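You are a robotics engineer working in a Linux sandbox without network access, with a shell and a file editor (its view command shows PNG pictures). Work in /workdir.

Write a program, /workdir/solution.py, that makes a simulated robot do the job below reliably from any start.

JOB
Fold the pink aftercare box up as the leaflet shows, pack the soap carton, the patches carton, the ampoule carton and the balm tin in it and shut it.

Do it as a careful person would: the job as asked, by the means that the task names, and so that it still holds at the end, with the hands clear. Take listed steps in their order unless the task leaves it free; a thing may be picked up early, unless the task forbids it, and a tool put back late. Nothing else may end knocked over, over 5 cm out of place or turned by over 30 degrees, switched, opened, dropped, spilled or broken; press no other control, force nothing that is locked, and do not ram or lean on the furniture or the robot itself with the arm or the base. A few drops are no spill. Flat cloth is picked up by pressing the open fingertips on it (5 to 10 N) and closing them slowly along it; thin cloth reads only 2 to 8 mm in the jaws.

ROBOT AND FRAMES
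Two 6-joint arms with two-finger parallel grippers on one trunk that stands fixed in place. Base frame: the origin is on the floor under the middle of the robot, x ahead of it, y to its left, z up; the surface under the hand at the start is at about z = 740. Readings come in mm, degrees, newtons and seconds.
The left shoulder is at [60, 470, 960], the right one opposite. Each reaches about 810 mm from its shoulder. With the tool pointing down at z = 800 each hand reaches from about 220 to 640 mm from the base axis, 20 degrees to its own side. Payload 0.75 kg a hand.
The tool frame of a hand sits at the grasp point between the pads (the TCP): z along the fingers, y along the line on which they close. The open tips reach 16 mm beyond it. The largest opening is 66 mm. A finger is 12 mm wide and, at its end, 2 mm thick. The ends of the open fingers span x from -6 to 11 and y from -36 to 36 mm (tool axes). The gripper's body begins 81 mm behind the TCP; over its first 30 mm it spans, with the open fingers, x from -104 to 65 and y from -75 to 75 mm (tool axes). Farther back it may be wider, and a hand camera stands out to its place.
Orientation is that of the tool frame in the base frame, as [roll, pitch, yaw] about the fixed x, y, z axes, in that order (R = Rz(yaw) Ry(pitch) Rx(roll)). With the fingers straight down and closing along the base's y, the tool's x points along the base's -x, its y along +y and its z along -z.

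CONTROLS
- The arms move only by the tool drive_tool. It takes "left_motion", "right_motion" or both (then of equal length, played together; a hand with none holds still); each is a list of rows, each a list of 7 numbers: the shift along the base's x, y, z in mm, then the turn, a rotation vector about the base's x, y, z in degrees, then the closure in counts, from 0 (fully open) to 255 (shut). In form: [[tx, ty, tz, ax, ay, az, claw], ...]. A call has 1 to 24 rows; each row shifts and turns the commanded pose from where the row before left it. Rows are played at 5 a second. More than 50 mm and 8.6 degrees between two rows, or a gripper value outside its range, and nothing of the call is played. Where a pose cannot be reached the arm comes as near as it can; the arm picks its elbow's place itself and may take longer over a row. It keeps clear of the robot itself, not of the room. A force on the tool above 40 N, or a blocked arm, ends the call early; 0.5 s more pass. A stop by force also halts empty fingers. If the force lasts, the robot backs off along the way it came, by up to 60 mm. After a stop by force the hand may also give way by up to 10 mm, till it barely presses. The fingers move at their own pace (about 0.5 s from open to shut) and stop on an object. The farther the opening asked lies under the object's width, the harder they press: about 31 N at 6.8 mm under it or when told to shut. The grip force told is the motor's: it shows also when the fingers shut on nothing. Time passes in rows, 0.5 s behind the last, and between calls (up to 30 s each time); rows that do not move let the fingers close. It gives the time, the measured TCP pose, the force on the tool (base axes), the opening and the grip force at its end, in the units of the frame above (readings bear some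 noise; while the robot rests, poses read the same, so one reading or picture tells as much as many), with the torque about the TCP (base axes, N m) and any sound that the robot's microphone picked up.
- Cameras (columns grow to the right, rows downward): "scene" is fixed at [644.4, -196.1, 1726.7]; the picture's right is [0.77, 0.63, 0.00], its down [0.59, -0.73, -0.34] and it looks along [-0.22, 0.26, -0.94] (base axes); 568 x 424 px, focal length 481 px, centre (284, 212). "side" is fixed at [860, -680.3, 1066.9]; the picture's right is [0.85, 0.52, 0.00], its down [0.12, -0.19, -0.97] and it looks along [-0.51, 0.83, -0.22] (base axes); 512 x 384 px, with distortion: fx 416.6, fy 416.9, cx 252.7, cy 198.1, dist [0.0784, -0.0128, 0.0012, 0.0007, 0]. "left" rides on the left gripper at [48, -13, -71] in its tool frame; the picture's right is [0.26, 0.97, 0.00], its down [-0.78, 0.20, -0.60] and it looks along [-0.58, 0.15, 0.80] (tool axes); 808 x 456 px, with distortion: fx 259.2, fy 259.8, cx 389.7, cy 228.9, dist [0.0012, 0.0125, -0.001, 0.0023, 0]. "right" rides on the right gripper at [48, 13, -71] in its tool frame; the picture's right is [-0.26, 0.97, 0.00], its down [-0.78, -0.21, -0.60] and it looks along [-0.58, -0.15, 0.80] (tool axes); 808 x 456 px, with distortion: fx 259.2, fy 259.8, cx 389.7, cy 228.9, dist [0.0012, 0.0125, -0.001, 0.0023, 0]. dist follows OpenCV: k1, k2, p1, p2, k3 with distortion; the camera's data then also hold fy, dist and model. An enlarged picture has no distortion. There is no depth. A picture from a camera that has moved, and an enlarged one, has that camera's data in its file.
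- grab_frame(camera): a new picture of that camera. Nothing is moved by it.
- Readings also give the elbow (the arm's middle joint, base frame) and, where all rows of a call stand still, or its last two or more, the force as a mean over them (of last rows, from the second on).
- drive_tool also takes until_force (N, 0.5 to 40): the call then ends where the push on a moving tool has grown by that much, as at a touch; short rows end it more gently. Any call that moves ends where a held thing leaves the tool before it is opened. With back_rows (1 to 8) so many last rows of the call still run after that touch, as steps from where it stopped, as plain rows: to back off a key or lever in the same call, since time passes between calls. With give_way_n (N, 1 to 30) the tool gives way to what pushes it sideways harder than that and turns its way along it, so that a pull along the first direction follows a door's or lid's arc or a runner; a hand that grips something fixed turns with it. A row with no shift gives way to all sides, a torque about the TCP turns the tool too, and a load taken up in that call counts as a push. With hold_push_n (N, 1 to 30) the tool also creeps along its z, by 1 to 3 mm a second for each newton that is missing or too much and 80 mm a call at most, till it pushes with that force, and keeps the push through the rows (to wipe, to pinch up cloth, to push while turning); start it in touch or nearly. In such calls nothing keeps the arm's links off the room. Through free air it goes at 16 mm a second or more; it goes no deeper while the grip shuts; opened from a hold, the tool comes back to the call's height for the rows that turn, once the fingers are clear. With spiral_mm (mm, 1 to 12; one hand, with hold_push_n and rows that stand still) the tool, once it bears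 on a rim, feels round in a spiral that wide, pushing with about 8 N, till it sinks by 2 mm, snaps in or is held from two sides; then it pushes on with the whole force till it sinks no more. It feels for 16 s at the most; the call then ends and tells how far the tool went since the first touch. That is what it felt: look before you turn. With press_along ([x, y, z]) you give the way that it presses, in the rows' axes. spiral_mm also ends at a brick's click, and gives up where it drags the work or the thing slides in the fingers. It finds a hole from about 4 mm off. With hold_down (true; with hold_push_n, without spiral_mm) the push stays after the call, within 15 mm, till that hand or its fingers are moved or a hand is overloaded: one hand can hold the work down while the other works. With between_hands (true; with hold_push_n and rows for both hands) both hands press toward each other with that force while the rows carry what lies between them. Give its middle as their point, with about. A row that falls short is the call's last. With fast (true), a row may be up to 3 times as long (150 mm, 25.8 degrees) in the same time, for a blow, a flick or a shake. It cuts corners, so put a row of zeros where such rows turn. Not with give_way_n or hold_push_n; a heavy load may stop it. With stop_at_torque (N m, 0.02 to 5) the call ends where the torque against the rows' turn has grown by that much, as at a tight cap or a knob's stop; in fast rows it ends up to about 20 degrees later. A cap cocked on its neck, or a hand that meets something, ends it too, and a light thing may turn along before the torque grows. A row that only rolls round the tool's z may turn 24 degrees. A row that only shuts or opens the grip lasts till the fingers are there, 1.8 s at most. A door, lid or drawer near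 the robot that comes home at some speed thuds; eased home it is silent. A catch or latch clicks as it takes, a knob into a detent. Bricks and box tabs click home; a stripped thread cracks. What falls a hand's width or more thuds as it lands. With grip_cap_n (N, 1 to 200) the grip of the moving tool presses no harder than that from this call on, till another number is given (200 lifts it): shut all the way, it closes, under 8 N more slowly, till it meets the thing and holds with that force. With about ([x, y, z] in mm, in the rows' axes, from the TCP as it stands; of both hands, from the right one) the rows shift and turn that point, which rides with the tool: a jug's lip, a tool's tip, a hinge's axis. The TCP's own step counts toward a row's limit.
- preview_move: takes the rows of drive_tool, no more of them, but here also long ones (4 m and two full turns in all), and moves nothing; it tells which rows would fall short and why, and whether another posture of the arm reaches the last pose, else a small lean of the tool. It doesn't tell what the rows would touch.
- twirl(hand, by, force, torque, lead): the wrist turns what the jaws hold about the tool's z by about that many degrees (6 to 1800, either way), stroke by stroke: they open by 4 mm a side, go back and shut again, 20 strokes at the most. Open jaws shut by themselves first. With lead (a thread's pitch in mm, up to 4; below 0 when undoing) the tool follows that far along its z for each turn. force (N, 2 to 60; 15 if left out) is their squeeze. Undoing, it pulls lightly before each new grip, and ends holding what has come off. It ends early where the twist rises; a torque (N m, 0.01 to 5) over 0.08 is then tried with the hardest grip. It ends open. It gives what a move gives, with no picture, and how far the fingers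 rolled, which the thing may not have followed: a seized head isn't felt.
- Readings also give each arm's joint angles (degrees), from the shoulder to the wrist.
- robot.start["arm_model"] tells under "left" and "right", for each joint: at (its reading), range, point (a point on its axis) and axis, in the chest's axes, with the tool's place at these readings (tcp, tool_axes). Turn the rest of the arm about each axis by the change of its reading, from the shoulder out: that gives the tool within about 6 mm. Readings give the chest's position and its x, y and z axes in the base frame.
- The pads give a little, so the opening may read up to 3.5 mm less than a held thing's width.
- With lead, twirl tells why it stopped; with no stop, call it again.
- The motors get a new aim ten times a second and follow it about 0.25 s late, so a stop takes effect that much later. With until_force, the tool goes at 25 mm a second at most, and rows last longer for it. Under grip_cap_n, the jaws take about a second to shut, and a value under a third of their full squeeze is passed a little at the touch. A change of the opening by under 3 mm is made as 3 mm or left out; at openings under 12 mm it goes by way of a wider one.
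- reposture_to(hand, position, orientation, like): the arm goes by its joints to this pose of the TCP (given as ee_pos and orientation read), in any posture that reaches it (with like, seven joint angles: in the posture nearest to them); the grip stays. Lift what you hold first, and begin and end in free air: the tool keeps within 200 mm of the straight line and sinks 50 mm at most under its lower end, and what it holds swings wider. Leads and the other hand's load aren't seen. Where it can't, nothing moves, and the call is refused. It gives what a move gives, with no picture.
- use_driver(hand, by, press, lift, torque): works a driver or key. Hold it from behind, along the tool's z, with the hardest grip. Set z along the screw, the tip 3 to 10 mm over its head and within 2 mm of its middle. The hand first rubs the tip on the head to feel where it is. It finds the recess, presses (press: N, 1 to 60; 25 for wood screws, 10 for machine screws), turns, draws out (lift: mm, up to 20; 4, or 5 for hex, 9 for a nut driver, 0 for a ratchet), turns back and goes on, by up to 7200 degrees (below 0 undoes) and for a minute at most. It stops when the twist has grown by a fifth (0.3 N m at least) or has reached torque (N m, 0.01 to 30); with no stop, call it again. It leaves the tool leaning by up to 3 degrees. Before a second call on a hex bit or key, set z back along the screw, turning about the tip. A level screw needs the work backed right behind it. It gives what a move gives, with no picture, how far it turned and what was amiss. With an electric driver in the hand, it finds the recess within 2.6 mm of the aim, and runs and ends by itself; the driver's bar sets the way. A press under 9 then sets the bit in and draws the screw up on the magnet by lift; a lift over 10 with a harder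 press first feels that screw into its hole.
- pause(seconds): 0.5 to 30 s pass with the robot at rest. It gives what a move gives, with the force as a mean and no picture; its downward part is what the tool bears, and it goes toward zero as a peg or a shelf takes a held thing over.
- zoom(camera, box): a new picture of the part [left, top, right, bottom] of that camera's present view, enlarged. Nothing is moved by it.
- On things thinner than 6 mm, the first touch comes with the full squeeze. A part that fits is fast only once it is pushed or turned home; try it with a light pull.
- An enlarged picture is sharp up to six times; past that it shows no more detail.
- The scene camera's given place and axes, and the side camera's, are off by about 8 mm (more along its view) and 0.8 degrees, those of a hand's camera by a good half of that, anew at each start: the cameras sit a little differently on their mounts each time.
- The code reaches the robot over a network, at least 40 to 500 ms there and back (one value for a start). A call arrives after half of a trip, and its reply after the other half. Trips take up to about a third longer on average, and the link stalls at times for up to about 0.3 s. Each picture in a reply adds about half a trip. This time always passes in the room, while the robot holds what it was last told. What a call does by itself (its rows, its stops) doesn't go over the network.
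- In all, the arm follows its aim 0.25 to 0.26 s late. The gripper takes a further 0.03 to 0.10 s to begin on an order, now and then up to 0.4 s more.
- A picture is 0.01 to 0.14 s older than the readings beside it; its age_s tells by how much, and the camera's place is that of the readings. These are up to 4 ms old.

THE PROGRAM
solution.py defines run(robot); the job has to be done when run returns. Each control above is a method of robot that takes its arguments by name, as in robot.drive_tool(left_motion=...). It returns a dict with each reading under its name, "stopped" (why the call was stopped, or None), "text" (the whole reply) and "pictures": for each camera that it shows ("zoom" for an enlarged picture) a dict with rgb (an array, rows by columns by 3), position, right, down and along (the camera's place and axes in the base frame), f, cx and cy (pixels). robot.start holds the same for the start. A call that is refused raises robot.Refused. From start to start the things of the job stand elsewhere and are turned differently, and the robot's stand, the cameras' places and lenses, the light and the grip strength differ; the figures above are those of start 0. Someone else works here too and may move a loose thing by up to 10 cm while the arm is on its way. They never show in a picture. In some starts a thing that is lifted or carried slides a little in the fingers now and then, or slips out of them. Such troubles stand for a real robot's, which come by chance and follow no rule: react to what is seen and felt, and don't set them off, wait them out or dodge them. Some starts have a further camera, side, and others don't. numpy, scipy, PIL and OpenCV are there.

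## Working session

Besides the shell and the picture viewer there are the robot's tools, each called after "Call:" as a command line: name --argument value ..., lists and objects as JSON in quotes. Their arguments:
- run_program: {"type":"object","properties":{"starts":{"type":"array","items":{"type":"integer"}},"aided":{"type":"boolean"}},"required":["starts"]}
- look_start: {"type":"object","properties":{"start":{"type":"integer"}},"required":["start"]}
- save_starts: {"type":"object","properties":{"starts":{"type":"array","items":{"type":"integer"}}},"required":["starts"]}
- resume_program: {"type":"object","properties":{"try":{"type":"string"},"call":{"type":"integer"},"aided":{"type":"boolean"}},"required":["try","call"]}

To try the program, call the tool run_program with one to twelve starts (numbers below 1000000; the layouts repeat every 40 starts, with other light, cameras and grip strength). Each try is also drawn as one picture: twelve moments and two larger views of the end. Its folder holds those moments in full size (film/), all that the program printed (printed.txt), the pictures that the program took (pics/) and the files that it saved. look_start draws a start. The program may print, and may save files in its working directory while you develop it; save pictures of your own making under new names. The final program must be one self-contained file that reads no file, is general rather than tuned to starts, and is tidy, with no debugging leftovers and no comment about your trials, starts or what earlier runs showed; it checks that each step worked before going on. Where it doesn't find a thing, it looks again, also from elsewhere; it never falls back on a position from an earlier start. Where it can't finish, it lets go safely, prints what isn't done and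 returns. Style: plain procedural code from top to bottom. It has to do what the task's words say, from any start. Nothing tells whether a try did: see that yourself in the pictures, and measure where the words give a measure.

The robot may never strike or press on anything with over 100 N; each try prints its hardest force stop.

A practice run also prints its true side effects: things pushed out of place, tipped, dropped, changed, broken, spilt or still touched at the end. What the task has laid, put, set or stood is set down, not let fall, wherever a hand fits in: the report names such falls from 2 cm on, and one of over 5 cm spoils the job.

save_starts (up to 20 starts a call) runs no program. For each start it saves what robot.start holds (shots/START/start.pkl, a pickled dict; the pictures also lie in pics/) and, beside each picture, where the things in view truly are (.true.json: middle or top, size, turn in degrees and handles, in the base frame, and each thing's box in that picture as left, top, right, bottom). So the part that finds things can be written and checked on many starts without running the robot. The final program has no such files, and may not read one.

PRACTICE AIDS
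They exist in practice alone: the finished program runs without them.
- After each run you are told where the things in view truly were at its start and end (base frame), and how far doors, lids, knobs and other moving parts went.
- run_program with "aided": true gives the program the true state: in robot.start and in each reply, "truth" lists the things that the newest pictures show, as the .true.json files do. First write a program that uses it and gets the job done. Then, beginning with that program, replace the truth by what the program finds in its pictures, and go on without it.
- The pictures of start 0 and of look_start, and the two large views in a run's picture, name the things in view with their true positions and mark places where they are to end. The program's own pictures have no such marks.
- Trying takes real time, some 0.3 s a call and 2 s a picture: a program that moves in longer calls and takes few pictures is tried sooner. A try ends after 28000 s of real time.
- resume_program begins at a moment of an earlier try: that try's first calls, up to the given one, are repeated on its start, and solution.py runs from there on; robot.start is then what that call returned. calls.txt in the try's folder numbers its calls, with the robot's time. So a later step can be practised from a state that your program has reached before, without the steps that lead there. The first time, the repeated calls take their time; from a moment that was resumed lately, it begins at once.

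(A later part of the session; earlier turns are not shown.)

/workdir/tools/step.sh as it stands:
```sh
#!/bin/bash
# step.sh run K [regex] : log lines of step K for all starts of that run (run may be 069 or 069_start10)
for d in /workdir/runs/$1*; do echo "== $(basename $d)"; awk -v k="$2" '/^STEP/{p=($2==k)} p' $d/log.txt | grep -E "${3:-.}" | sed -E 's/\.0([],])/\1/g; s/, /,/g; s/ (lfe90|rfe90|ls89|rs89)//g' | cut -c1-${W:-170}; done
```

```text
truly, parts that move: pink aftercare box back wall turns from 90 (shut) to 0 (open) degrees: -0 at the start, -1 to 90.5 on the way, 87.6 at the end; pink aftercare box left side turns from 90 (shut) to 0 (open) degrees: -0 at the start, -0 to 141.2 on the way, 89.7 at the end; pink aftercare box left back ear turns from 90 (shut) to 0 (open) degrees: 0 at the start, -7.9 to 147.4 on the way, 89.4 at the end; pink aftercare box front wall turns from 90 (shut) to 0 (open) degrees: -0 at the start, -0.1 to 91.3 on the way, 89.5 at the end; pink aftercare box right side turns from 90 (shut) to 0 (open) degrees: -0 at the start, -0 to 141.4 on the way, 89.7 at the end; pink aftercare box right back ear turns from 90 (shut) to 0 (open) degrees: 0 at the start, -14.2 to 145.3 on the way, 89.4 at the end; pink aftercare box lid turns from 90 (shut) to 0 (open) degrees: -0 at the start, -0.4 to 93.9 on the way, 93.2 at the end; pink aftercare box wall top turns from 90 (shut) to 0 (open) degrees: -0 at the start, -3 to 93.7 on the way, 93.7 at the end
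Could not fold the left side up: stopped in row 7 (left hand): the force on the tool passed its limit at 40 N (the readings are from after the stop); the commanded pose is now the measured one
Could not roll the front wall in: the far finger has caught on the edge of the inner wall

start 122: the program ran to its end; ended at 1725 s after 891 calls; force stops 0; side effects: none; picture: runs/099_start122/film.png
truly, at the start (base frame, mm): pink aftercare box middle [293.0, 150.0, 741.0], turned -52.0 degrees; soap carton middle [469.0, -81.0, 758.0], turned -44.0 degrees; pink aftercare box inside top [294.0, 151.0, 743.0], turned -52.0 degrees; patches carton middle [617.0, -72.0, 757.0], turned -44.0 degrees; ampoule carton middle [546.0, -3.0, 757.0], turned -44.0 degrees; balm tin middle [541.0, -151.0, 757.0], turned -44.0 degrees; pink aftercare box right front ear middle [290.0, 5.0, 741.0], turned to -0.0 degrees (shut 90.0, open 0.0); pink aftercare box back wall middle [365.0, 207.0, 741.0], turned to -0.0 degrees (shut 90.0, open 0.0); pink aftercare box lid middle [433.0, 261.0, 741.0], turned to -0.0 degrees (shut 90.0, open 0.0); pink aftercare box left back ear middle [295.0, 295.0, 741.0], turned to 0.0 degrees (shut 90.0, open 0.0); pink aftercare box right side middle [362.0, 62.0, 741.0], turned to -0.0 degrees (shut 90.0, open 0.0); pink aftercare box right back ear middle [434.0, 119.0, 741.0], turned to 0.0 degrees (shut 90.0, open 0.0); pink aftercare box inner wall middle [175.0, 57.0, 741.0], turned to -0.0 degrees (shut 90.0, open 0.0); pink aftercare box wall top middle [198.0, 75.0, 741.0], turned to -0.0 degrees (shut 90.0, open 0.0); pink aftercare box left lid wing middle [373.0, 342.0, 741.0], turned to 0.0 degrees (shut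 90.0, open 0.0); pink aftercare box left side middle [223.0, 238.0, 741.0], turned to -0.0 degrees (shut 90.0, open 0.0)
truly, at the end (base frame, mm): pink aftercare box middle [348.0, 58.0, 741.0], turned -42.0 degrees; soap carton middle [343.0, 102.0, 753.0], turned -42.0 degrees; pink aftercare box inside top [350.0, 59.0, 743.0], turned -42.0 degrees; patches carton middle [395.0, 54.0, 752.0], turned -42.0 degrees; ampoule carton middle [363.0, 17.0, 752.0], turned -41.0 degrees; balm tin middle [308.0, 61.0, 752.0], turned -30.0 degrees; pink aftercare box left back ear middle [347.0, 144.0, 767.0], turned to 89.4 degrees (shut 90.0, open 0.0); pink aftercare box left lid wing middle [290.0, 116.0, 773.0], turned to 88.6 degrees (shut 90.0, open 0.0); pink aftercare box left side middle [284.0, 116.0, 767.0], turned to 89.7 degrees (shut 90.0, open 0.0); pink aftercare box back wall middle [393.0, 109.0, 767.0], turned to 87.5 degrees (shut 90.0, open 0.0); pink aftercare box lid middle [353.0, 63.0, 792.0], turned to 93.1 degrees (shut 90.0, open 0.0); pink aftercare box right back ear middle [434.0, 67.0, 767.0], turned to 89.4 degrees (shut 90.0, open 0.0); pink aftercare box left front ear middle [263.0, 49.0, 767.0], turned to 89.6 degrees (shut 90.0, open 0.0); pink aftercare box right front ear middle [349.0, -27.0, 767.0], turned to 89.6 degrees (shut 90.0, open 0.0); pink aftercare box wall top middle [306.0, 11.0, 792.0], turned to 93.7 degrees (shut 90.0, open 0.0); pink aftercare box lid flap middle [311.0, 16.0, 770.0], turned to 85.3 degrees (shut 90.0, open 0.0)
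truly, parts that move: pink aftercare box right front ear turns from 90 (shut) to 0 (open) degrees: -0 at the start, -13.5 to 134.3 on the way, 89.6 at the end; pink aftercare box back wall turns from 90 (shut) to 0 (open) degrees: -0 at the start, -3.4 to 90.5 on the way, 87.5 at the end; pink aftercare box lid turns from 90 (shut) to 0 (open) degrees: -0 at the start, -0.7 to 93.2 on the way, 93.1 at the end; pink aftercare box left back ear turns from 90 (shut) to 0 (open) degrees: 0 at the start, -5.6 to 145.7 on the way, 89.4 at the end; pink aftercare box right side turns from 90 (shut) to 0 (open) degrees: -0 at the start, -0 to 141.1 on the way, 89.7 at the end; pink aftercare box right back ear turns from 90 (shut) to 0 (open) degrees: 0 at the start, -13.5 to 144.8 on the way, 89.4 at the end; pink aftercare box inner wall turns from 90 (shut) to 0 (open) degrees: -0 at the start, -0 to 120.3 on the way, 86.7 at the end; pink aftercare box wall top turns from 90 (shut) to 0 (open) degrees: -0 at the start, -0.4 to 93.8 on the way, 93.7 at the end

start 118: the program ran to its end; ended at 1781 s after 911 calls; force stops 0; side effects: none; picture: runs/099_start118/film.png
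truly, at the start (base frame, mm): pink aftercare box middle [341.0, 170.0, 741.0], turned -36.0 degrees; soap carton middle [453.0, -97.0, 758.0], turned -44.0 degrees; pink aftercare box inside top [342.0, 171.0, 743.0], turned -36.0 degrees; patches carton middle [601.0, -88.0, 757.0], turned -44.0 degrees; ampoule carton middle [530.0, -18.0, 757.0], turned -44.0 degrees; balm tin middle [525.0, -167.0, 757.0], turned -44.0 degrees; pink aftercare box right front ear middle [376.0, 29.0, 741.0], turned to -0.0 degrees (shut 90.0, open 0.0); pink aftercare box left side middle [251.0, 236.0, 741.0], turned to -0.0 degrees (shut 90.0, open 0.0); pink aftercare box front wall middle [286.0, 96.0, 741.0], turned to -0.0 degrees (shut 90.0, open 0.0); pink aftercare box inner wall middle [252.0, 49.0, 741.0], turned to -0.0 degrees (shut 90.0, open 0.0); pink aftercare box back wall middle [396.0, 244.0, 741.0], turned to -0.0 degrees (shut 90.0, open 0.0); pink aftercare box wall top middle [269.0, 72.0, 741.0], turned to -0.0 degrees (shut 90.0, open 0.0); pink aftercare box left front ear middle [196.0, 162.0, 741.0], turned to -0.0 degrees (shut 90.0, open 0.0); aftercare board middle [527.0, -92.0, 744.0], turned -44.0 degrees; pink aftercare box left back ear middle [305.0, 310.0, 741.0], turned to 0.0 degrees (shut 90.0, open 0.0); pink aftercare box right side middle [431.0, 103.0, 741.0], turned to -0.0 degrees (shut 90.0, open 0.0)
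truly, at the end (base frame, mm): pink aftercare box middle [345.0, 53.0, 741.0], turned -42.0 degrees; soap carton middle [340.0, 96.0, 753.0], turned -42.0 degrees; pink aftercare box inside top [346.0, 54.0, 743.0], turned -42.0 degrees; patches carton middle [392.0, 50.0, 752.0], turned -43.0 degrees; ampoule carton middle [361.0, 13.0, 752.0], turned -42.0 degrees; balm tin middle [306.0, 57.0, 752.0], turned -31.0 degrees; pink aftercare box left back ear middle [344.0, 139.0, 767.0], turned to 89.4 degrees (shut 90.0, open 0.0); pink aftercare box left lid wing middle [286.0, 111.0, 773.0], turned to 88.2 degrees (shut 90.0, open 0.0); pink aftercare box left side middle [280.0, 111.0, 767.0], turned to 89.6 degrees (shut 90.0, open 0.0); pink aftercare box back wall middle [390.0, 103.0, 767.0], turned to 87.5 degrees (shut 90.0, open 0.0); pink aftercare box lid middle [349.0, 58.0, 792.0], turned to 93.0 degrees (shut 90.0, open 0.0); pink aftercare box right back ear middle [430.0, 61.0, 767.0], turned to 89.4 degrees (shut 90.0, open 0.0); pink aftercare box right front ear middle [345.0, -33.0, 767.0], turned to 89.6 degrees (shut 90.0, open 0.0); pink aftercare box left front ear middle [260.0, 44.0, 767.0], turned to 89.6 degrees (shut 90.0, open 0.0); pink aftercare box wall top middle [302.0, 6.0, 792.0], turned to 92.3 degrees (shut 90.0, open 0.0); pink aftercare box lid flap middle [308.0, 12.0, 770.0], turned to 86.7 degrees (shut 90.0, open 0.0)
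truly, parts that move: pink aftercare box right front ear turns from 90 (shut) to 0 (open) degrees: -0 at the start, -10.1 to 135.5 on the way, 89.6 at the end; pink aftercare box left side turns from 90 (shut) to 0 (open) degrees: -0 at the start, -0 to 137.5 on the way, 89.6 at the end; pink aftercare box front wall turns from 90 (shut) to 0 (open) degrees: -0 at the start, -0.1 to 91.6 on the way, 89.5 at the end; pink aftercare box inner wall turns from 90 (shut) to 0 (open) degrees: -0 at the start, -0 to 122.6 on the way, 86.9 at the end; pink aftercare box back wall turns from 90 (shut) to 0 (open) degrees: -0 at the start, -2.3 to 90.5 on the way, 87.5 at the end; pink aftercare box wall top turns from 90 (shut) to 0 (open) degrees: -0 at the start, -0.2 to 93.6 on the way, 92.3 at the end; pink aftercare box left front ear turns from 90 (shut) to 0 (open) degrees: -0 at the start, -6.1 to 133.5 on the way, 89.6 at the end; pink aftercare box left back ear turns from 90 (shut) to 0 (open) degrees: 0 at the start, -6.1 to 148.8 on the way, 89.4 at the end

start 119: the program ran to its end; ended at 1981 s after 896 calls; force stops 0; side effects: none; picture: runs/099_start119/film.png
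truly, at the start (base frame, mm): pink aftercare box middle [321.0, 155.0, 741.0], turned -27.0 degrees; soap carton middle [446.0, -72.0, 758.0], turned -57.0 degrees; pink aftercare box inside top [322.0, 157.0, 743.0], turned -27.0 degrees; patches carton middle [593.0, -95.0, 757.0], turned -57.0 degrees; ampoule carton middle [538.0, -12.0, 757.0], turned -57.0 degrees; balm tin middle [501.0, -156.0, 757.0], turned -57.0 degrees; pink aftercare box right side middle [421.0, 104.0, 741.0], turned to -0.0 degrees (shut 90.0, open 0.0); pink aftercare box back wall middle [363.0, 237.0, 741.0], turned to -0.0 degrees (shut 90.0, open 0.0); pink aftercare box right back ear middle [462.0, 186.0, 741.0], turned to 0.0 degrees (shut 90.0, open 0.0); pink aftercare box front wall middle [279.0, 73.0, 741.0], turned to -0.0 degrees (shut 90.0, open 0.0); pink aftercare box right front ear middle [379.0, 22.0, 741.0], turned to -0.0 degrees (shut 90.0, open 0.0); pink aftercare box lid middle [402.0, 315.0, 741.0], turned to -0.0 degrees (shut 90.0, open 0.0); pink aftercare box right lid wing middle [494.0, 272.0, 741.0], turned to 0.0 degrees (shut 90.0, open 0.0); pink aftercare box left side middle [221.0, 206.0, 741.0], turned to -0.0 degrees (shut 90.0, open 0.0); pink aftercare box wall top middle [266.0, 47.0, 741.0], turned to -0.0 degrees (shut 90.0, open 0.0); pink aftercare box left back ear middle [263.0, 288.0, 741.0], turned to 0.0 degrees (shut 90.0, open 0.0)
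truly, at the end (base frame, mm): pink aftercare box middle [343.0, 48.0, 741.0], turned -42.0 degrees; soap carton middle [338.0, 94.0, 753.0], turned -43.0 degrees; pink aftercare box inside top [344.0, 49.0, 743.0], turned -42.0 degrees; patches carton middle [390.0, 44.0, 752.0], turned -41.0 degrees; ampoule carton middle [357.0, 8.0, 752.0], turned -41.0 degrees; balm tin middle [304.0, 54.0, 752.0], turned -46.0 degrees; pink aftercare box left back ear middle [342.0, 134.0, 767.0], turned to 89.4 degrees (shut 90.0, open 0.0); pink aftercare box left lid wing middle [285.0, 106.0, 773.0], turned to 91.0 degrees (shut 90.0, open 0.0); pink aftercare box left side middle [279.0, 106.0, 767.0], turned to 89.6 degrees (shut 90.0, open 0.0); pink aftercare box back wall middle [388.0, 98.0, 767.0], turned to 87.6 degrees (shut 90.0, open 0.0); pink aftercare box lid middle [348.0, 53.0, 792.0], turned to 93.1 degrees (shut 90.0, open 0.0); pink aftercare box right back ear middle [429.0, 56.0, 767.0], turned to 89.4 degrees (shut 90.0, open 0.0); pink aftercare box right front ear middle [343.0, -38.0, 767.0], turned to 89.6 degrees (shut 90.0, open 0.0); pink aftercare box left front ear middle [258.0, 39.0, 767.0], turned to 89.6 degrees (shut 90.0, open 0.0); pink aftercare box wall top middle [301.0, 1.0, 792.0], turned to 92.2 degrees (shut 90.0, open 0.0); pink aftercare box lid flap middle [306.0, 7.0, 770.0], turned to 86.6 degrees (shut 90.0, open 0.0)
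truly, parts that move: pink aftercare box right side turns from 90 (shut) to 0 (open) degrees: -0 at the start, -0 to 141.6 on the way, 89.6 at the end; pink aftercare box back wall turns from 90 (shut) to 0 (open) degrees: -0 at the start, -3.4 to 90.5 on the way, 87.6 at the end; pink aftercare box right back ear turns from 90 (shut) to 0 (open) degrees: 0 at the start, -14.5 to 143.6 on the way, 89.4 at the end; pink aftercare box front wall turns from 90 (shut) to 0 (open) degrees: -0 at the start, -0.1 to 92.7 on the way, 89.5 at the end; pink aftercare box right front ear turns from 90 (shut) to 0 (open) degrees: -0 at the start, -14.6 to 136.5 on the way, 89.6 at the end; pink aftercare box lid turns from 90 (shut) to 0 (open) degrees: -0 at the start, -0.4 to 93.6 on the way, 93.1 at the end; pink aftercare box right lid wing turns from 90 (shut) to 0 (open) degrees: 0 at the start, 0 to 154.8 on the way, 91.1 at the end; pink aftercare box left side turns from 90 (shut) to 0 (open) degrees: -0 at the start, -0 to 136.6 on the way, 89.6 at the end

start 123: the program ran to its end; ended at 1736 s after 868 calls; force stops 0; side effects: none; picture: runs/099_start123/film.png
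truly, at the start (base frame, mm): pink aftercare box middle [300.0, 139.0, 741.0], turned -65.0 degrees; soap carton middle [444.0, -77.0, 758.0], turned -57.0 degrees; pink aftercare box inside top [301.0, 140.0, 743.0], turned -65.0 degrees; patches carton middle [591.0, -102.0, 757.0], turned -57.0 degrees; ampoule carton middle [537.0, -18.0, 757.0], turned -57.0 degrees; balm tin middle [498.0, -161.0, 757.0], turned -57.0 degrees; pink aftercare box back wall middle [384.0, 178.0, 741.0], turned to -0.0 degrees (shut 90.0, open 0.0); pink aftercare box lid middle [463.0, 214.0, 741.0], turned to -0.0 degrees (shut 90.0, open 0.0); pink aftercare box left back ear middle [336.0, 279.0, 741.0], turned to 0.0 degrees (shut 90.0, open 0.0); pink aftercare box right back ear middle [430.0, 76.0, 741.0], turned to 0.0 degrees (shut 90.0, open 0.0); pink aftercare box left lid wing middle [423.0, 307.0, 741.0], turned to 0.0 degrees (shut 90.0, open 0.0); pink aftercare box left side middle [253.0, 241.0, 741.0], turned to -0.0 degrees (shut 90.0, open 0.0); pink aftercare box right lid wing middle [507.0, 123.0, 741.0], turned to 0.0 degrees (shut 90.0, open 0.0); pink aftercare box right side middle [346.0, 37.0, 741.0], turned to -0.0 degrees (shut 90.0, open 0.0); pink aftercare box lid flap middle [538.0, 248.0, 741.0], turned to 0.0 degrees (shut 90.0, open 0.0); pink aftercare box front wall middle [216.0, 101.0, 741.0], turned to -0.0 degrees (shut 90.0, open 0.0)
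truly, at the end (base frame, mm): pink aftercare box middle [344.0, 57.0, 741.0], turned -41.0 degrees; soap carton middle [341.0, 98.0, 753.0], turned -43.0 degrees; pink aftercare box inside top [345.0, 58.0, 743.0], turned -41.0 degrees; patches carton middle [398.0, 58.0, 752.0], turned -38.0 degrees; ampoule carton middle [362.0, 15.0, 752.0], turned -40.0 degrees; balm tin middle [306.0, 58.0, 752.0], turned -45.0 degrees; pink aftercare box left back ear middle [341.0, 143.0, 767.0], turned to 89.4 degrees (shut 90.0, open 0.0); pink aftercare box left lid wing middle [284.0, 114.0, 773.0], turned to 88.4 degrees (shut 90.0, open 0.0); pink aftercare box left side middle [278.0, 113.0, 767.0], turned to 89.6 degrees (shut 90.0, open 0.0); pink aftercare box back wall middle [388.0, 108.0, 767.0], turned to 87.5 degrees (shut 90.0, open 0.0); pink aftercare box lid middle [349.0, 62.0, 792.0], turned to 93.0 degrees (shut 90.0, open 0.0); pink aftercare box right back ear middle [430.0, 67.0, 767.0], turned to 89.4 degrees (shut 90.0, open 0.0); pink aftercare box left front ear middle [259.0, 46.0, 767.0], turned to 89.6 degrees (shut 90.0, open 0.0); pink aftercare box right front ear middle [347.0, -29.0, 767.0], turned to 89.6 degrees (shut 90.0, open 0.0); pink aftercare box wall top middle [303.0, 9.0, 793.0], turned to 89.4 degrees (shut 90.0, open 0.0); pink aftercare box lid flap middle [308.0, 15.0, 770.0], turned to 86.7 degrees (shut 90.0, open 0.0)
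truly, parts that move: pink aftercare box back wall turns from 90 (shut) to 0 (open) degrees: -0 at the start, -2.6 to 90.5 on the way, 87.5 at the end; pink aftercare box lid turns from 90 (shut) to 0 (open) degrees: -0 at the start, -0.4 to 93 on the way, 93 at the end; pink aftercare box left back ear turns from 90 (shut) to 0 (open) degrees: 0 at the start, -13.8 to 147.2 on the way, 89.4 at the end; pink aftercare box right back ear turns from 90 (shut) to 0 (open) degrees: 0 at the start, -13 to 147.5 on the way, 89.4 at the end; pink aftercare box left lid wing turns from 90 (shut) to 0 (open) degrees: 0 at the start, 0 to 149.7 on the way, 88.4 at the end; pink aftercare box left side turns from 90 (shut) to 0 (open) degrees: -0 at the start, -0 to 140.7 on the way, 89.6 at the end; pink aftercare box right lid wing turns from 90 (shut) to 0 (open) degrees: 0 at the start, 0 to 155.8 on the way, 92.2 at the end; pink aftercare box right side turns from 90 (shut) to 0 (open) degrees: -0 at the start, -0 to 140.9 on the way, 89.6 at the end
Could not pack the balm tin: the box is not to be seen from near

start 124: the program ran to its end; ended at 1897 s after 873 calls; force stops 1, the hardest at 40 N; side effects: none; picture: runs/099_start124/film.png
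truly, at the start (base frame, mm): pink aftercare box middle [357.0, 155.0, 741.0], turned -40.0 degrees; soap carton middle [477.0, -90.0, 758.0], turned -49.0 degrees; pink aftercare box inside top [358.0, 156.0, 743.0], turned -40.0 degrees; patches carton middle [626.0, -93.0, 757.0], turned -49.0 degrees; ampoule carton middle [560.0, -18.0, 757.0], turned -49.0 degrees; balm tin middle [543.0, -165.0, 757.0], turned -49.0 degrees; pink aftercare box front wall middle [297.0, 85.0, 741.0], turned to -0.0 degrees (shut 90.0, open 0.0); pink aftercare box left side middle [271.0, 227.0, 741.0], turned to -0.0 degrees (shut 90.0, open 0.0); pink aftercare box wall top middle [278.0, 62.0, 741.0], turned to -0.0 degrees (shut 90.0, open 0.0); pink aftercare box left front ear middle [211.0, 157.0, 741.0], turned to -0.0 degrees (shut 90.0, open 0.0); pink aftercare box back wall middle [416.0, 226.0, 741.0], turned to -0.0 degrees (shut 90.0, open 0.0); pink aftercare box inner wall middle [260.0, 41.0, 741.0], turned to -0.0 degrees (shut 90.0, open 0.0); pink aftercare box right front ear middle [383.0, 12.0, 741.0], turned to -0.0 degrees (shut 90.0, open 0.0); pink aftercare box right side middle [442.0, 83.0, 741.0], turned to -0.0 degrees (shut 90.0, open 0.0); pink aftercare box left back ear middle [330.0, 297.0, 741.0], turned to 0.0 degrees (shut 90.0, open 0.0); pink aftercare box right back ear middle [501.0, 153.0, 741.0], turned to 0.0 degrees (shut 90.0, open 0.0)
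truly, at the end (base frame, mm): pink aftercare box middle [350.0, 48.0, 741.0], turned -43.0 degrees; soap carton middle [342.0, 94.0, 753.0], turned -43.0 degrees; pink aftercare box inside top [351.0, 50.0, 743.0], turned -43.0 degrees; patches carton middle [398.0, 45.0, 752.0], turned -42.0 degrees; ampoule carton middle [364.0, 9.0, 752.0], turned -41.0 degrees; balm tin middle [310.0, 53.0, 752.0], turned -33.0 degrees; pink aftercare box left back ear middle [350.0, 135.0, 767.0], turned to 89.4 degrees (shut 90.0, open 0.0); pink aftercare box left lid wing middle [293.0, 107.0, 773.0], turned to 90.9 degrees (shut 90.0, open 0.0); pink aftercare box left side middle [286.0, 108.0, 767.0], turned to 89.6 degrees (shut 90.0, open 0.0); pink aftercare box back wall middle [396.0, 98.0, 767.0], turned to 87.6 degrees (shut 90.0, open 0.0); pink aftercare box lid middle [355.0, 54.0, 792.0], turned to 93.1 degrees (shut 90.0, open 0.0); pink aftercare box left front ear middle [265.0, 41.0, 767.0], turned to 89.6 degrees (shut 90.0, open 0.0); pink aftercare box right front ear middle [349.0, -37.0, 767.0], turned to 89.6 degrees (shut 90.0, open 0.0); pink aftercare box right back ear middle [436.0, 55.0, 767.0], turned to 89.4 degrees (shut 90.0, open 0.0); pink aftercare box wall top middle [306.0, 2.0, 792.0], turned to 91.9 degrees (shut 90.0, open 0.0); pink aftercare box lid flap middle [312.0, 8.0, 770.0], turned to 86.6 degrees (shut 90.0, open 0.0)
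truly, parts that move: pink aftercare box front wall turns from 90 (shut) to 0 (open) degrees: -0 at the start, -2 to 91.1 on the way, 89.4 at the end; pink aftercare box left side turns from 90 (shut) to 0 (open) degrees: -0 at the start, -0 to 139 on the way, 89.6 at the end; pink aftercare box wall top turns from 90 (shut) to 0 (open) degrees: -0 at the start, -3.8 to 93.2 on the way, 91.9 at the end; pink aftercare box left front ear turns from 90 (shut) to 0 (open) degrees: -0 at the start, -9.2 to 136.5 on the way, 89.6 at the end; pink aftercare box back wall turns from 90 (shut) to 0 (open) degrees: -0 at the start, -3.4 to 90.5 on the way, 87.6 at the end; pink aftercare box inner wall turns from 90 (shut) to 0 (open) degrees: -0 at the start, -0 to 122.5 on the way, 87.3 at the end; pink aftercare box right front ear turns from 90 (shut) to 0 (open) degrees: -0 at the start, -13 to 133.5 on the way, 89.6 at the end; pink aftercare box right side turns from 90 (shut) to 0 (open) degrees: -0 at the start, -0 to 140.8 on the way, 89.6 at the end

start 125: the program ran to its end; ended at 1718 s after 874 calls; force stops 0; side effects: none; picture: runs/099_start125/film.png
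truly, at the start (base frame, mm): pink aftercare box middle [338.0, 89.0, 741.0], turned -21.0 degrees; soap carton middle [477.0, -87.0, 758.0], turned -48.0 degrees; pink aftercare box inside top [339.0, 91.0, 743.0], turned -21.0 degrees; patches carton middle [626.0, -88.0, 757.0], turned -48.0 degrees; ampoule carton middle [559.0, -13.0, 757.0], turned -48.0 degrees; balm tin middle [544.0, -161.0, 757.0], turned -48.0 degrees; pink aftercare box inner wall middle [285.0, -51.0, 741.0], turned to -0.0 degrees (shut 90.0, open 0.0); pink aftercare box wall top middle [295.0, -24.0, 741.0], turned to -0.0 degrees (shut 90.0, open 0.0); pink aftercare box right front ear middle [410.0, -37.0, 741.0], turned to -0.0 degrees (shut 90.0, open 0.0); pink aftercare box front wall middle [306.0, 3.0, 741.0], turned to -0.0 degrees (shut 90.0, open 0.0); pink aftercare box left side middle [233.0, 129.0, 741.0], turned to -0.0 degrees (shut 90.0, open 0.0); pink aftercare box left front ear middle [201.0, 42.0, 741.0], turned to -0.0 degrees (shut 90.0, open 0.0); pink aftercare box left back ear middle [266.0, 215.0, 741.0], turned to 0.0 degrees (shut 90.0, open 0.0); pink aftercare box back wall middle [371.0, 176.0, 741.0], turned to -0.0 degrees (shut 90.0, open 0.0); pink aftercare box right side middle [443.0, 50.0, 741.0], turned to -0.0 degrees (shut 90.0, open 0.0); aftercare board middle [551.0, -87.0, 744.0], turned -48.0 degrees
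truly, at the end (base frame, mm): pink aftercare box middle [343.0, 54.0, 741.0], turned -43.0 degrees; soap carton middle [335.0, 97.0, 753.0], turned -44.0 degrees; pink aftercare box inside top [345.0, 55.0, 743.0], turned -43.0 degrees; patches carton middle [389.0, 48.0, 752.0], turned -44.0 degrees; ampoule carton middle [355.0, 14.0, 752.0], turned -43.0 degrees; balm tin middle [302.0, 61.0, 752.0], turned -34.0 degrees; pink aftercare box left back ear middle [345.0, 140.0, 767.0], turned to 89.5 degrees (shut 90.0, open 0.0); pink aftercare box left lid wing middle [287.0, 113.0, 773.0], turned to 91.5 degrees (shut 90.0, open 0.0); pink aftercare box left side middle [280.0, 113.0, 767.0], turned to 89.7 degrees (shut 90.0, open 0.0); pink aftercare box back wall middle [390.0, 103.0, 767.0], turned to 87.6 degrees (shut 90.0, open 0.0); pink aftercare box lid middle [348.0, 59.0, 792.0], turned to 93.3 degrees (shut 90.0, open 0.0); pink aftercare box left front ear middle [258.0, 47.0, 767.0], turned to 89.6 degrees (shut 90.0, open 0.0); pink aftercare box right back ear middle [429.0, 60.0, 767.0], turned to 89.4 degrees (shut 90.0, open 0.0); pink aftercare box right front ear middle [342.0, -32.0, 767.0], turned to 89.6 degrees (shut 90.0, open 0.0); pink aftercare box wall top middle [300.0, 7.0, 792.0], turned to 94.1 degrees (shut 90.0, open 0.0); pink aftercare box lid flap middle [305.0, 13.0, 770.0], turned to 85.2 degrees (shut 90.0, open 0.0)
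truly, parts that move: pink aftercare box inner wall turns from 90 (shut) to 0 (open) degrees: -0 at the start, -0 to 120.9 on the way, 86.3 at the end; pink aftercare box wall top turns from 90 (shut) to 0 (open) degrees: -0 at the start, -0.3 to 94.2 on the way, 94.1 at the end; pink aftercare box right front ear turns from 90 (shut) to 0 (open) degrees: -0 at the start, -17.4 to 133.3 on the way, 89.6 at the end; pink aftercare box front wall turns from 90 (shut) to 0 (open) degrees: -0 at the start, -0.2 to 90.5 on the way, 89.5 at the end; pink aftercare box left side turns from 90 (shut) to 0 (open) degrees: -0 at the start, -0 to 142.4 on the way, 89.7 at the end; pink aftercare box left front ear turns from 90 (shut) to 0 (open) degrees: -0 at the start, -17.2 to 135 on the way, 89.6 at the end; pink aftercare box left back ear turns from 90 (shut) to 0 (open) degrees: 0 at the start, -17.2 to 148.4 on the way, 89.5 at the end; pink aftercare box back wall turns from 90 (shut) to 0 (open) degrees: -0 at the start, -2.8 to 90.5 on the way, 87.6 at the end

start 126: the program ran to its end; ended at 1686 s after 871 calls; force stops 0; side effects: none; picture: runs/099_start126/film.png
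truly, at the start (base frame, mm): pink aftercare box middle [324.0, 99.0, 741.0], turned -21.0 degrees; soap carton middle [466.0, -103.0, 758.0], turned -33.0 degrees; pink aftercare box inside top [325.0, 100.0, 743.0], turned -21.0 degrees; patches carton middle [610.0, -66.0, 757.0], turned -33.0 degrees; ampoule carton middle [526.0, -11.0, 757.0], turned -33.0 degrees; balm tin middle [549.0, -158.0, 757.0], turned -33.0 degrees; pink aftercare box back wall middle [357.0, 185.0, 741.0], turned to -0.0 degrees (shut 90.0, open 0.0); pink aftercare box left side middle [219.0, 139.0, 741.0], turned to -0.0 degrees (shut 90.0, open 0.0); pink aftercare box left back ear middle [252.0, 224.0, 741.0], turned to 0.0 degrees (shut 90.0, open 0.0); pink aftercare box inner wall middle [270.0, -41.0, 741.0], turned to -0.0 degrees (shut 90.0, open 0.0); pink aftercare box wall top middle [280.0, -14.0, 741.0], turned to -0.0 degrees (shut 90.0, open 0.0); pink aftercare box right side middle [429.0, 58.0, 741.0], turned to -0.0 degrees (shut 90.0, open 0.0); pink aftercare box front wall middle [291.0, 12.0, 741.0], turned to -0.0 degrees (shut 90.0, open 0.0); pink aftercare box right front ear middle [395.0, -28.0, 741.0], turned to -0.0 degrees (shut 90.0, open 0.0); pink aftercare box right back ear middle [461.0, 144.0, 741.0], turned to 0.0 degrees (shut 90.0, open 0.0); pink aftercare box lid middle [388.0, 266.0, 741.0], turned to -0.0 degrees (shut 90.0, open 0.0)
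truly, at the end (base frame, mm): pink aftercare box middle [343.0, 50.0, 741.0], turned -42.0 degrees; soap carton middle [341.0, 95.0, 753.0], turned -42.0 degrees; pink aftercare box inside top [344.0, 51.0, 743.0], turned -42.0 degrees; patches carton middle [392.0, 47.0, 752.0], turned -42.0 degrees; ampoule carton middle [359.0, 10.0, 752.0], turned -41.0 degrees; balm tin middle [302.0, 61.0, 752.0], turned -15.0 degrees; pink aftercare box left back ear middle [342.0, 136.0, 767.0], turned to 89.5 degrees (shut 90.0, open 0.0); pink aftercare box left lid wing middle [285.0, 108.0, 772.0], turned to 90.0 degrees (shut 90.0, open 0.0); pink aftercare box left side middle [279.0, 108.0, 767.0], turned to 89.7 degrees (shut 90.0, open 0.0); pink aftercare box back wall middle [388.0, 100.0, 767.0], turned to 87.6 degrees (shut 90.0, open 0.0); pink aftercare box lid middle [347.0, 55.0, 791.0], turned to 93.3 degrees (shut 90.0, open 0.0); pink aftercare box right back ear middle [428.0, 58.0, 767.0], turned to 89.5 degrees (shut 90.0, open 0.0); pink aftercare box left front ear middle [258.0, 42.0, 767.0], turned to 89.6 degrees (shut 90.0, open 0.0); pink aftercare box right front ear middle [342.0, -36.0, 767.0], turned to 89.6 degrees (shut 90.0, open 0.0); pink aftercare box wall top middle [300.0, 3.0, 792.0], turned to 94.2 degrees (shut 90.0, open 0.0); pink aftercare box lid flap middle [305.0, 9.0, 769.0], turned to 85.1 degrees (shut 90.0, open 0.0)
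truly, parts that move: pink aftercare box back wall turns from 90 (shut) to 0 (open) degrees: -0 at the start, -3 to 90.5 on the way, 87.6 at the end; pink aftercare box left side turns from 90 (shut) to 0 (open) degrees: -0 at the start, -0 to 139 on the way, 89.7 at the end; pink aftercare box left back ear turns from 90 (shut) to 0 (open) degrees: 0 at the start, -9.1 to 147.2 on the way, 89.5 at the end; pink aftercare box inner wall turns from 90 (shut) to 0 (open) degrees: -0 at the start, -0.1 to 123.2 on the way, 86.2 at the end; pink aftercare box wall top turns from 90 (shut) to 0 (open) degrees: -0 at the start, -0.2 to 94.3 on the way, 94.2 at the end; pink aftercare box right side turns from 90 (shut) to 0 (open) degrees: -0 at the start, -0 to 142.3 on the way, 89.7 at the end; pink aftercare box front wall turns from 90 (shut) to 0 (open) degrees: -0 at the start, -0.1 to 90.5 on the way, 89.5 at the end; pink aftercare box right front ear turns from 90 (shut) to 0 (open) degrees: -0 at the start, -17.1 to 136.3 on the way, 89.6 at the end

start 128: the program ran to its end; ended at 1832 s after 913 calls; force stops 0; side effects: none; picture: runs/099_start128/film.png
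truly, at the start (base frame, mm): pink aftercare box middle [329.0, 149.0, 741.0], turned -51.0 degrees; soap carton middle [471.0, -97.0, 758.0], turned -32.0 degrees; pink aftercare box inside top [331.0, 151.0, 743.0], turned -51.0 degrees; patches carton middle [614.0, -56.0, 757.0], turned -32.0 degrees; ampoule carton middle [529.0, -3.0, 757.0], turned -32.0 degrees; balm tin middle [556.0, -149.0, 757.0], turned -32.0 degrees; pink aftercare box front wall middle [258.0, 91.0, 741.0], turned to -0.0 degrees (shut 90.0, open 0.0); pink aftercare box back wall middle [401.0, 208.0, 741.0], turned to -0.0 degrees (shut 90.0, open 0.0); pink aftercare box left side middle [258.0, 236.0, 741.0], turned to -0.0 degrees (shut 90.0, open 0.0); pink aftercare box right side middle [400.0, 63.0, 741.0], turned to -0.0 degrees (shut 90.0, open 0.0); pink aftercare box wall top middle [236.0, 73.0, 741.0], turned to -0.0 degrees (shut 90.0, open 0.0); pink aftercare box left front ear middle [187.0, 178.0, 741.0], turned to -0.0 degrees (shut 90.0, open 0.0); pink aftercare box left back ear middle [330.0, 294.0, 741.0], turned to 0.0 degrees (shut 90.0, open 0.0); pink aftercare box right front ear middle [329.0, 4.0, 741.0], turned to -0.0 degrees (shut 90.0, open 0.0); pink aftercare box inner wall middle [214.0, 55.0, 741.0], turned to -0.0 degrees (shut 90.0, open 0.0); pink aftercare box right back ear middle [471.0, 121.0, 741.0], turned to 0.0 degrees (shut 90.0, open 0.0)
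truly, at the end (base frame, mm): pink aftercare box middle [351.0, 52.0, 741.0], turned -44.0 degrees; soap carton middle [347.0, 95.0, 753.0], turned -43.0 degrees; pink aftercare box inside top [352.0, 54.0, 743.0], turned -44.0 degrees; patches carton middle [400.0, 47.0, 752.0], turned -44.0 degrees; ampoule carton middle [365.0, 13.0, 752.0], turned -44.0 degrees; balm tin middle [309.0, 57.0, 752.0], turned -17.0 degrees; pink aftercare box left back ear middle [352.0, 138.0, 767.0], turned to 89.4 degrees (shut 90.0, open 0.0); pink aftercare box left lid wing middle [294.0, 112.0, 773.0], turned to 89.2 degrees (shut 90.0, open 0.0); pink aftercare box left side middle [288.0, 112.0, 767.0], turned to 89.6 degrees (shut 90.0, open 0.0); pink aftercare box back wall middle [397.0, 101.0, 767.0], turned to 87.5 degrees (shut 90.0, open 0.0); pink aftercare box lid middle [356.0, 58.0, 792.0], turned to 93.0 degrees (shut 90.0, open 0.0); pink aftercare box right back ear middle [437.0, 58.0, 767.0], turned to 89.4 degrees (shut 90.0, open 0.0); pink aftercare box left front ear middle [265.0, 46.0, 767.0], turned to 89.6 degrees (shut 90.0, open 0.0); pink aftercare box right front ear middle [349.0, -33.0, 767.0], turned to 89.6 degrees (shut 90.0, open 0.0); pink aftercare box wall top middle [307.0, 6.0, 792.0], turned to 92.1 degrees (shut 90.0, open 0.0); pink aftercare box lid flap middle [313.0, 12.0, 770.0], turned to 86.2 degrees (shut 90.0, open 0.0)
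truly, parts that move: pink aftercare box front wall turns from 90 (shut) to 0 (open) degrees: -0 at the start, -0.1 to 92.5 on the way, 89.5 at the end; pink aftercare box back wall turns from 90 (shut) to 0 (open) degrees: -0 at the start, -3.4 to 90.5 on the way, 87.5 at the end; pink aftercare box left side turns from 90 (shut) to 0 (open) degrees: -0 at the start, -0 to 138.3 on the way, 89.6 at the end; pink aftercare box right side turns from 90 (shut) to 0 (open) degrees: -0 at the start, -0 to 142.4 on the way, 89.6 at the end; pink aftercare box wall top turns from 90 (shut) to 0 (open) degrees: -0 at the start, -0.5 to 92.9 on the way, 92.1 at the end; pink aftercare box left front ear turns from 90 (shut) to 0 (open) degrees: -0 at the start, -7.7 to 134.3 on the way, 89.6 at the end; pink aftercare box left back ear turns from 90 (shut) to 0 (open) degrees: 0 at the start, -7.7 to 148.6 on the way, 89.4 at the end; pink aftercare box right front ear turns from 90 (shut) to 0 (open) degrees: -0 at the start, -17.1 to 135.4 on the way, 89.6 at the end
Could not pack the balm tin: the box is not to be seen from near

start 129: the program ran to its end; ended at 1746 s after 872 calls; force stops 0; side effects: none; picture: runs/099_start129/film.png
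truly, at the start (base frame, mm): pink aftercare box middle [319.0, 158.0, 741.0], turned -20.0 degrees; soap carton middle [477.0, -89.0, 758.0], turned -39.0 degrees; pink aftercare box inside top [320.0, 160.0, 743.0], turned -20.0 degrees; patches carton middle [624.0, -66.0, 757.0], turned -39.0 degrees; ampoule carton middle [546.0, -3.0, 757.0], turned -39.0 degrees; balm tin middle [555.0, -152.0, 757.0], turned -39.0 degrees; pink aftercare box front wall middle [287.0, 72.0, 741.0], turned to -0.0 degrees (shut 90.0, open 0.0); pink aftercare box back wall middle [351.0, 245.0, 741.0], turned to -0.0 degrees (shut 90.0, open 0.0); pink aftercare box right side middle [424.0, 119.0, 741.0], turned to -0.0 degrees (shut 90.0, open 0.0); pink aftercare box wall top middle [277.0, 45.0, 741.0], turned to -0.0 degrees (shut 90.0, open 0.0); pink aftercare box left side middle [214.0, 197.0, 741.0], turned to -0.0 degrees (shut 90.0, open 0.0); pink aftercare box right front ear middle [392.0, 32.0, 741.0], turned to -0.0 degrees (shut 90.0, open 0.0); pink aftercare box right back ear middle [456.0, 205.0, 741.0], turned to 0.0 degrees (shut 90.0, open 0.0); pink aftercare box inner wall middle [267.0, 18.0, 741.0], turned to 0.0 degrees (shut 90.0, open 0.0); pink aftercare box left front ear middle [182.0, 110.0, 741.0], turned to -0.0 degrees (shut 90.0, open 0.0); pink aftercare box left back ear middle [246.0, 283.0, 741.0], turned to 0.0 degrees (shut 90.0, open 0.0)
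truly, at the end (base frame, mm): pink aftercare box middle [347.0, 45.0, 741.0], turned -44.0 degrees; soap carton middle [344.0, 87.0, 753.0], turned -43.0 degrees; pink aftercare box inside top [348.0, 47.0, 743.0], turned -44.0 degrees; patches carton middle [394.0, 42.0, 752.0], turned -43.0 degrees; ampoule carton middle [363.0, 2.0, 752.0], turned -43.0 degrees; balm tin middle [306.0, 52.0, 752.0], turned -25.0 degrees; pink aftercare box left back ear middle [348.0, 131.0, 767.0], turned to 89.4 degrees (shut 90.0, open 0.0); pink aftercare box left lid wing middle [290.0, 105.0, 773.0], turned to 87.9 degrees (shut 90.0, open 0.0); pink aftercare box left side middle [284.0, 105.0, 767.0], turned to 89.6 degrees (shut 90.0, open 0.0); pink aftercare box back wall middle [393.0, 94.0, 767.0], turned to 87.5 degrees (shut 90.0, open 0.0); pink aftercare box lid middle [351.0, 50.0, 792.0], turned to 93.1 degrees (shut 90.0, open 0.0); pink aftercare box right back ear middle [432.0, 51.0, 767.0], turned to 89.4 degrees (shut 90.0, open 0.0); pink aftercare box left front ear middle [261.0, 39.0, 767.0], turned to 89.6 degrees (shut 90.0, open 0.0); pink aftercare box right front ear middle [344.0, -40.0, 767.0], turned to 89.6 degrees (shut 90.0, open 0.0); pink aftercare box wall top middle [303.0, -1.0, 792.0], turned to 92.8 degrees (shut 90.0, open 0.0); pink aftercare box lid flap middle [308.0, 5.0, 770.0], turned to 85.4 degrees (shut 90.0, open 0.0)
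truly, parts that move: pink aftercare box front wall turns from 90 (shut) to 0 (open) degrees: -0 at the start, -0.3 to 90.5 on the way, 89.5 at the end; pink aftercare box back wall turns from 90 (shut) to 0 (open) degrees: -0 at the start, -2.9 to 90.5 on the way, 87.5 at the end; pink aftercare box right side turns from 90 (shut) to 0 (open) degrees: -0 at the start, -0 to 142.2 on the way, 89.6 at the end; pink aftercare box wall top turns from 90 (shut) to 0 (open) degrees: -0 at the start, -0.6 to 92.9 on the way, 92.8 at the end; pink aftercare box left side turns from 90 (shut) to 0 (open) degrees: -0 at the start, -0 to 141.2 on the way, 89.6 at the end; pink aftercare box right front ear turns from 90 (shut) to 0 (open) degrees: -0 at the start, -16.7 to 134.9 on the way, 89.6 at the end; pink aftercare box right back ear turns from 90 (shut) to 0 (open) degrees: 0 at the start, -16.7 to 146.5 on the way, 89.4 at the end; pink aftercare box inner wall turns from 90 (shut) to 0 (open) degrees: 0 at the start, 0 to 120.1 on the way, 87.6 at the end
```

```bash
cd /workdir && rm -rf keep/prog099 && cp -r prog keep/prog099; tools/step.sh 099_start120 1 | cut -c1-190; grep -n -B6 -A6 -i "stopped" runs/099_start124/log.txt | cut -c1-190 | head -60; for s in 123 128; do tools/step.sh 099_start$s 14 | cut -c1-190; done
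```

```text
== 099_start120
STEP 1 fold the left side up call 39 t 69
 look 42 slide_blank l   105/0.99/1.4 [361,151,-31] err [1,-2,1] nudge 0.0 
   slide_blank 47 ->  
 look 50 arrange l   105/0.99/1.3 [383,175,-32] err [1,-3,-0] nudge 0.0 
 look 54 fold_flat l   170/0.98/0.4 [383,175,-32] err [1,-3,-0] nudge 0.2 ls=2(0) lfe=0(0) lbe=-0(0)
   shut_on_edge 59 left side 7 -> 57.4 
   catch_edge 63 left side 7 ->  
 look 66 fold_flat l   168/0.98/0.4 [381,177,-32] err [1,-3,1] nudge 0.3 ls=14(11) lfe=-1(0) lbe=-0(0)
   shut_on_edge 71 left side 7 -> 55.1 
   ~ catch_edge 74 ls64 [380,180,-33,0]
  TEXT 75 ['stopped in row 7 (left hand): the force on the tool passed its limit at 40 N (the readings are from after the stop); the commanded']
PRINT 75 Could not fold the left side up: stopped in row 7 (left hand): the force on the tool passed its limit at 40 N (the readings are from after the stop); the command
 look 86 find_box l   227/0.90/0.6 [385,174,-33] err [0,-2,0] nudge 0.2 ls=34(35) lfe=1(0) lbe=0(0)
 look 90 fold_flat l   157/0.98/1.1 [386,175,-32] err [1,-1,1] nudge 0.1 ls=36(35) lfe=0(0) lbe=0(0)
   ~ bend_panel 99 ls113 [384,177,-33,0]
   bend_panel 101 left side 17.6 110.2 ->  
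 look 104 fold_flat l   170/0.99/0.5 [387,174,-33] err [1,-3,0] nudge 0.1 ls=62(63) lfe=1(0) lbe=-0(0)
   ~ bend_panel 112 ls138 lbe-8 lfe-8 [387,176,-33,0]
   bend_panel 118 left side 34.8 144.7 ->  
 look 121 fold_flat l   181/0.99/0.6 [392,172,-33] err [2,-2,0] nudge 0.1 ls=80(80) lfe=-0(-1) lbe=-1(-1)
21-STEP 2 fold the right side up call 110 t 238
22- look 113 slide_blank l   131/0.98/1.1 [388,170,-34] err [-6,0,1] nudge 0.2 
23-   slide_blank 118 ->  
24- look 121 arrange l   126/0.98/1.1 [366,170,-32] err [-6,2,0] nudge 0.2 
25- look 125 fold_flat l   121/0.99/0.9 [368,170,-32] err [-4,2,0] nudge 0.1 rs=0(0) rfe=-0(0) rbe=1(0)
26-   shut_on_edge 130 right side 7 -> 58.0 
27:  TEXT 132 ['stopped (left hand): the force on the tool passed its limit at 40 N (the readings are from after the stop); the commanded pose is ']
28-   ~ catch_edge 133 rs10 ls81 [369,170,-32,0]
29-   catch_edge 136 right side 7 ->  
30- look 139 fold_flat l   118/1.00/1.9 [360,176,-33] err [-4,2,0] nudge 0.1 rs=9(9) rfe=0(0) rbe=0(0)
31-   shut_on_edge 144 right side 7 -> 58.0 
32-   ~ catch_edge 147 rs58 ls81 [358,177,-32,0]
33-   catch_edge 149 right side 7 ->  
== 099_start123
STEP 14 pack the balm tin call 744 t 1498
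 item 748 see_item balm  23/39/7 in box [261,-10,8] err [0,1,0,0] 
 item 751 pick_up balm  20/37/4 in box [261,-12,8] err [-1,0,0,0] 
   pick_up 753 balm tin -> True 
 look 757 put_in_box r FAILED wide 77/0.50/1.0 [323,33,-46] err [2,-1,-1] nudge 0.0 bw=43(33)
PRINT 757 Could not pack the balm tin: the box is not to be seen from near
 look 771 find_box l   258/0.98/0.7 [321,30,-45] err [-0,-4,-0] nudge 0.1 bw=30(33) lid=2(-0) fl=53(52)
 item 775 see_item balm  23/39/7 in box [263,-8,8] err [0,1,-0,0] 
 item 778 pick_up balm  20/36/4 in box [263,-9,8] err [-1,1,-0,0] 
   pick_up 780 balm tin -> True 
 look 784 put_in_box r  direct 157/0.86/0.6 [320,33,-45] err [-1,-1,-0] nudge 0.3 
 item 791 pack balm  31/36/1 in box [-31,-23,2] err [-1,1,-1,0] 
== 099_start128
STEP 14 pack the balm tin call 790 t 1596
 item 794 see_item balm  25/39/8 in box [285,38,6] err [-1,6,-2,0] 
 item 797 pick_up balm  24/38/8 in box [285,38,6] err [-1,5,-2,0] 
   pick_up 799 balm tin -> True 
 look 803 put_in_box r FAILED wide 123/0.69/0.4 [328,29,-45] err [0,2,1] nudge 0.0 bw=43(36)
PRINT 803 Could not pack the balm tin: the box is not to be seen from near
 look 817 find_box l   237/0.98/0.7 [327,25,-45] err [-1,-2,1] nudge 0.2 bw=34(36) lid=0(-0) fl=49(48)
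 item 821 see_item balm  25/39/8 in box [288,42,6] err [-1,6,-2,0] 
 item 824 pick_up balm  23/38/8 in box [288,42,7] err [-1,5,-1,0] 
   pick_up 826 balm tin -> True 
 look 830 put_in_box r   188/0.96/0.4 [326,31,-44] err [-2,4,2] nudge 0.4 
 item 837 pack balm  31/37/1 in box [-33,-25,3] err [-2,2,0,0] 
```

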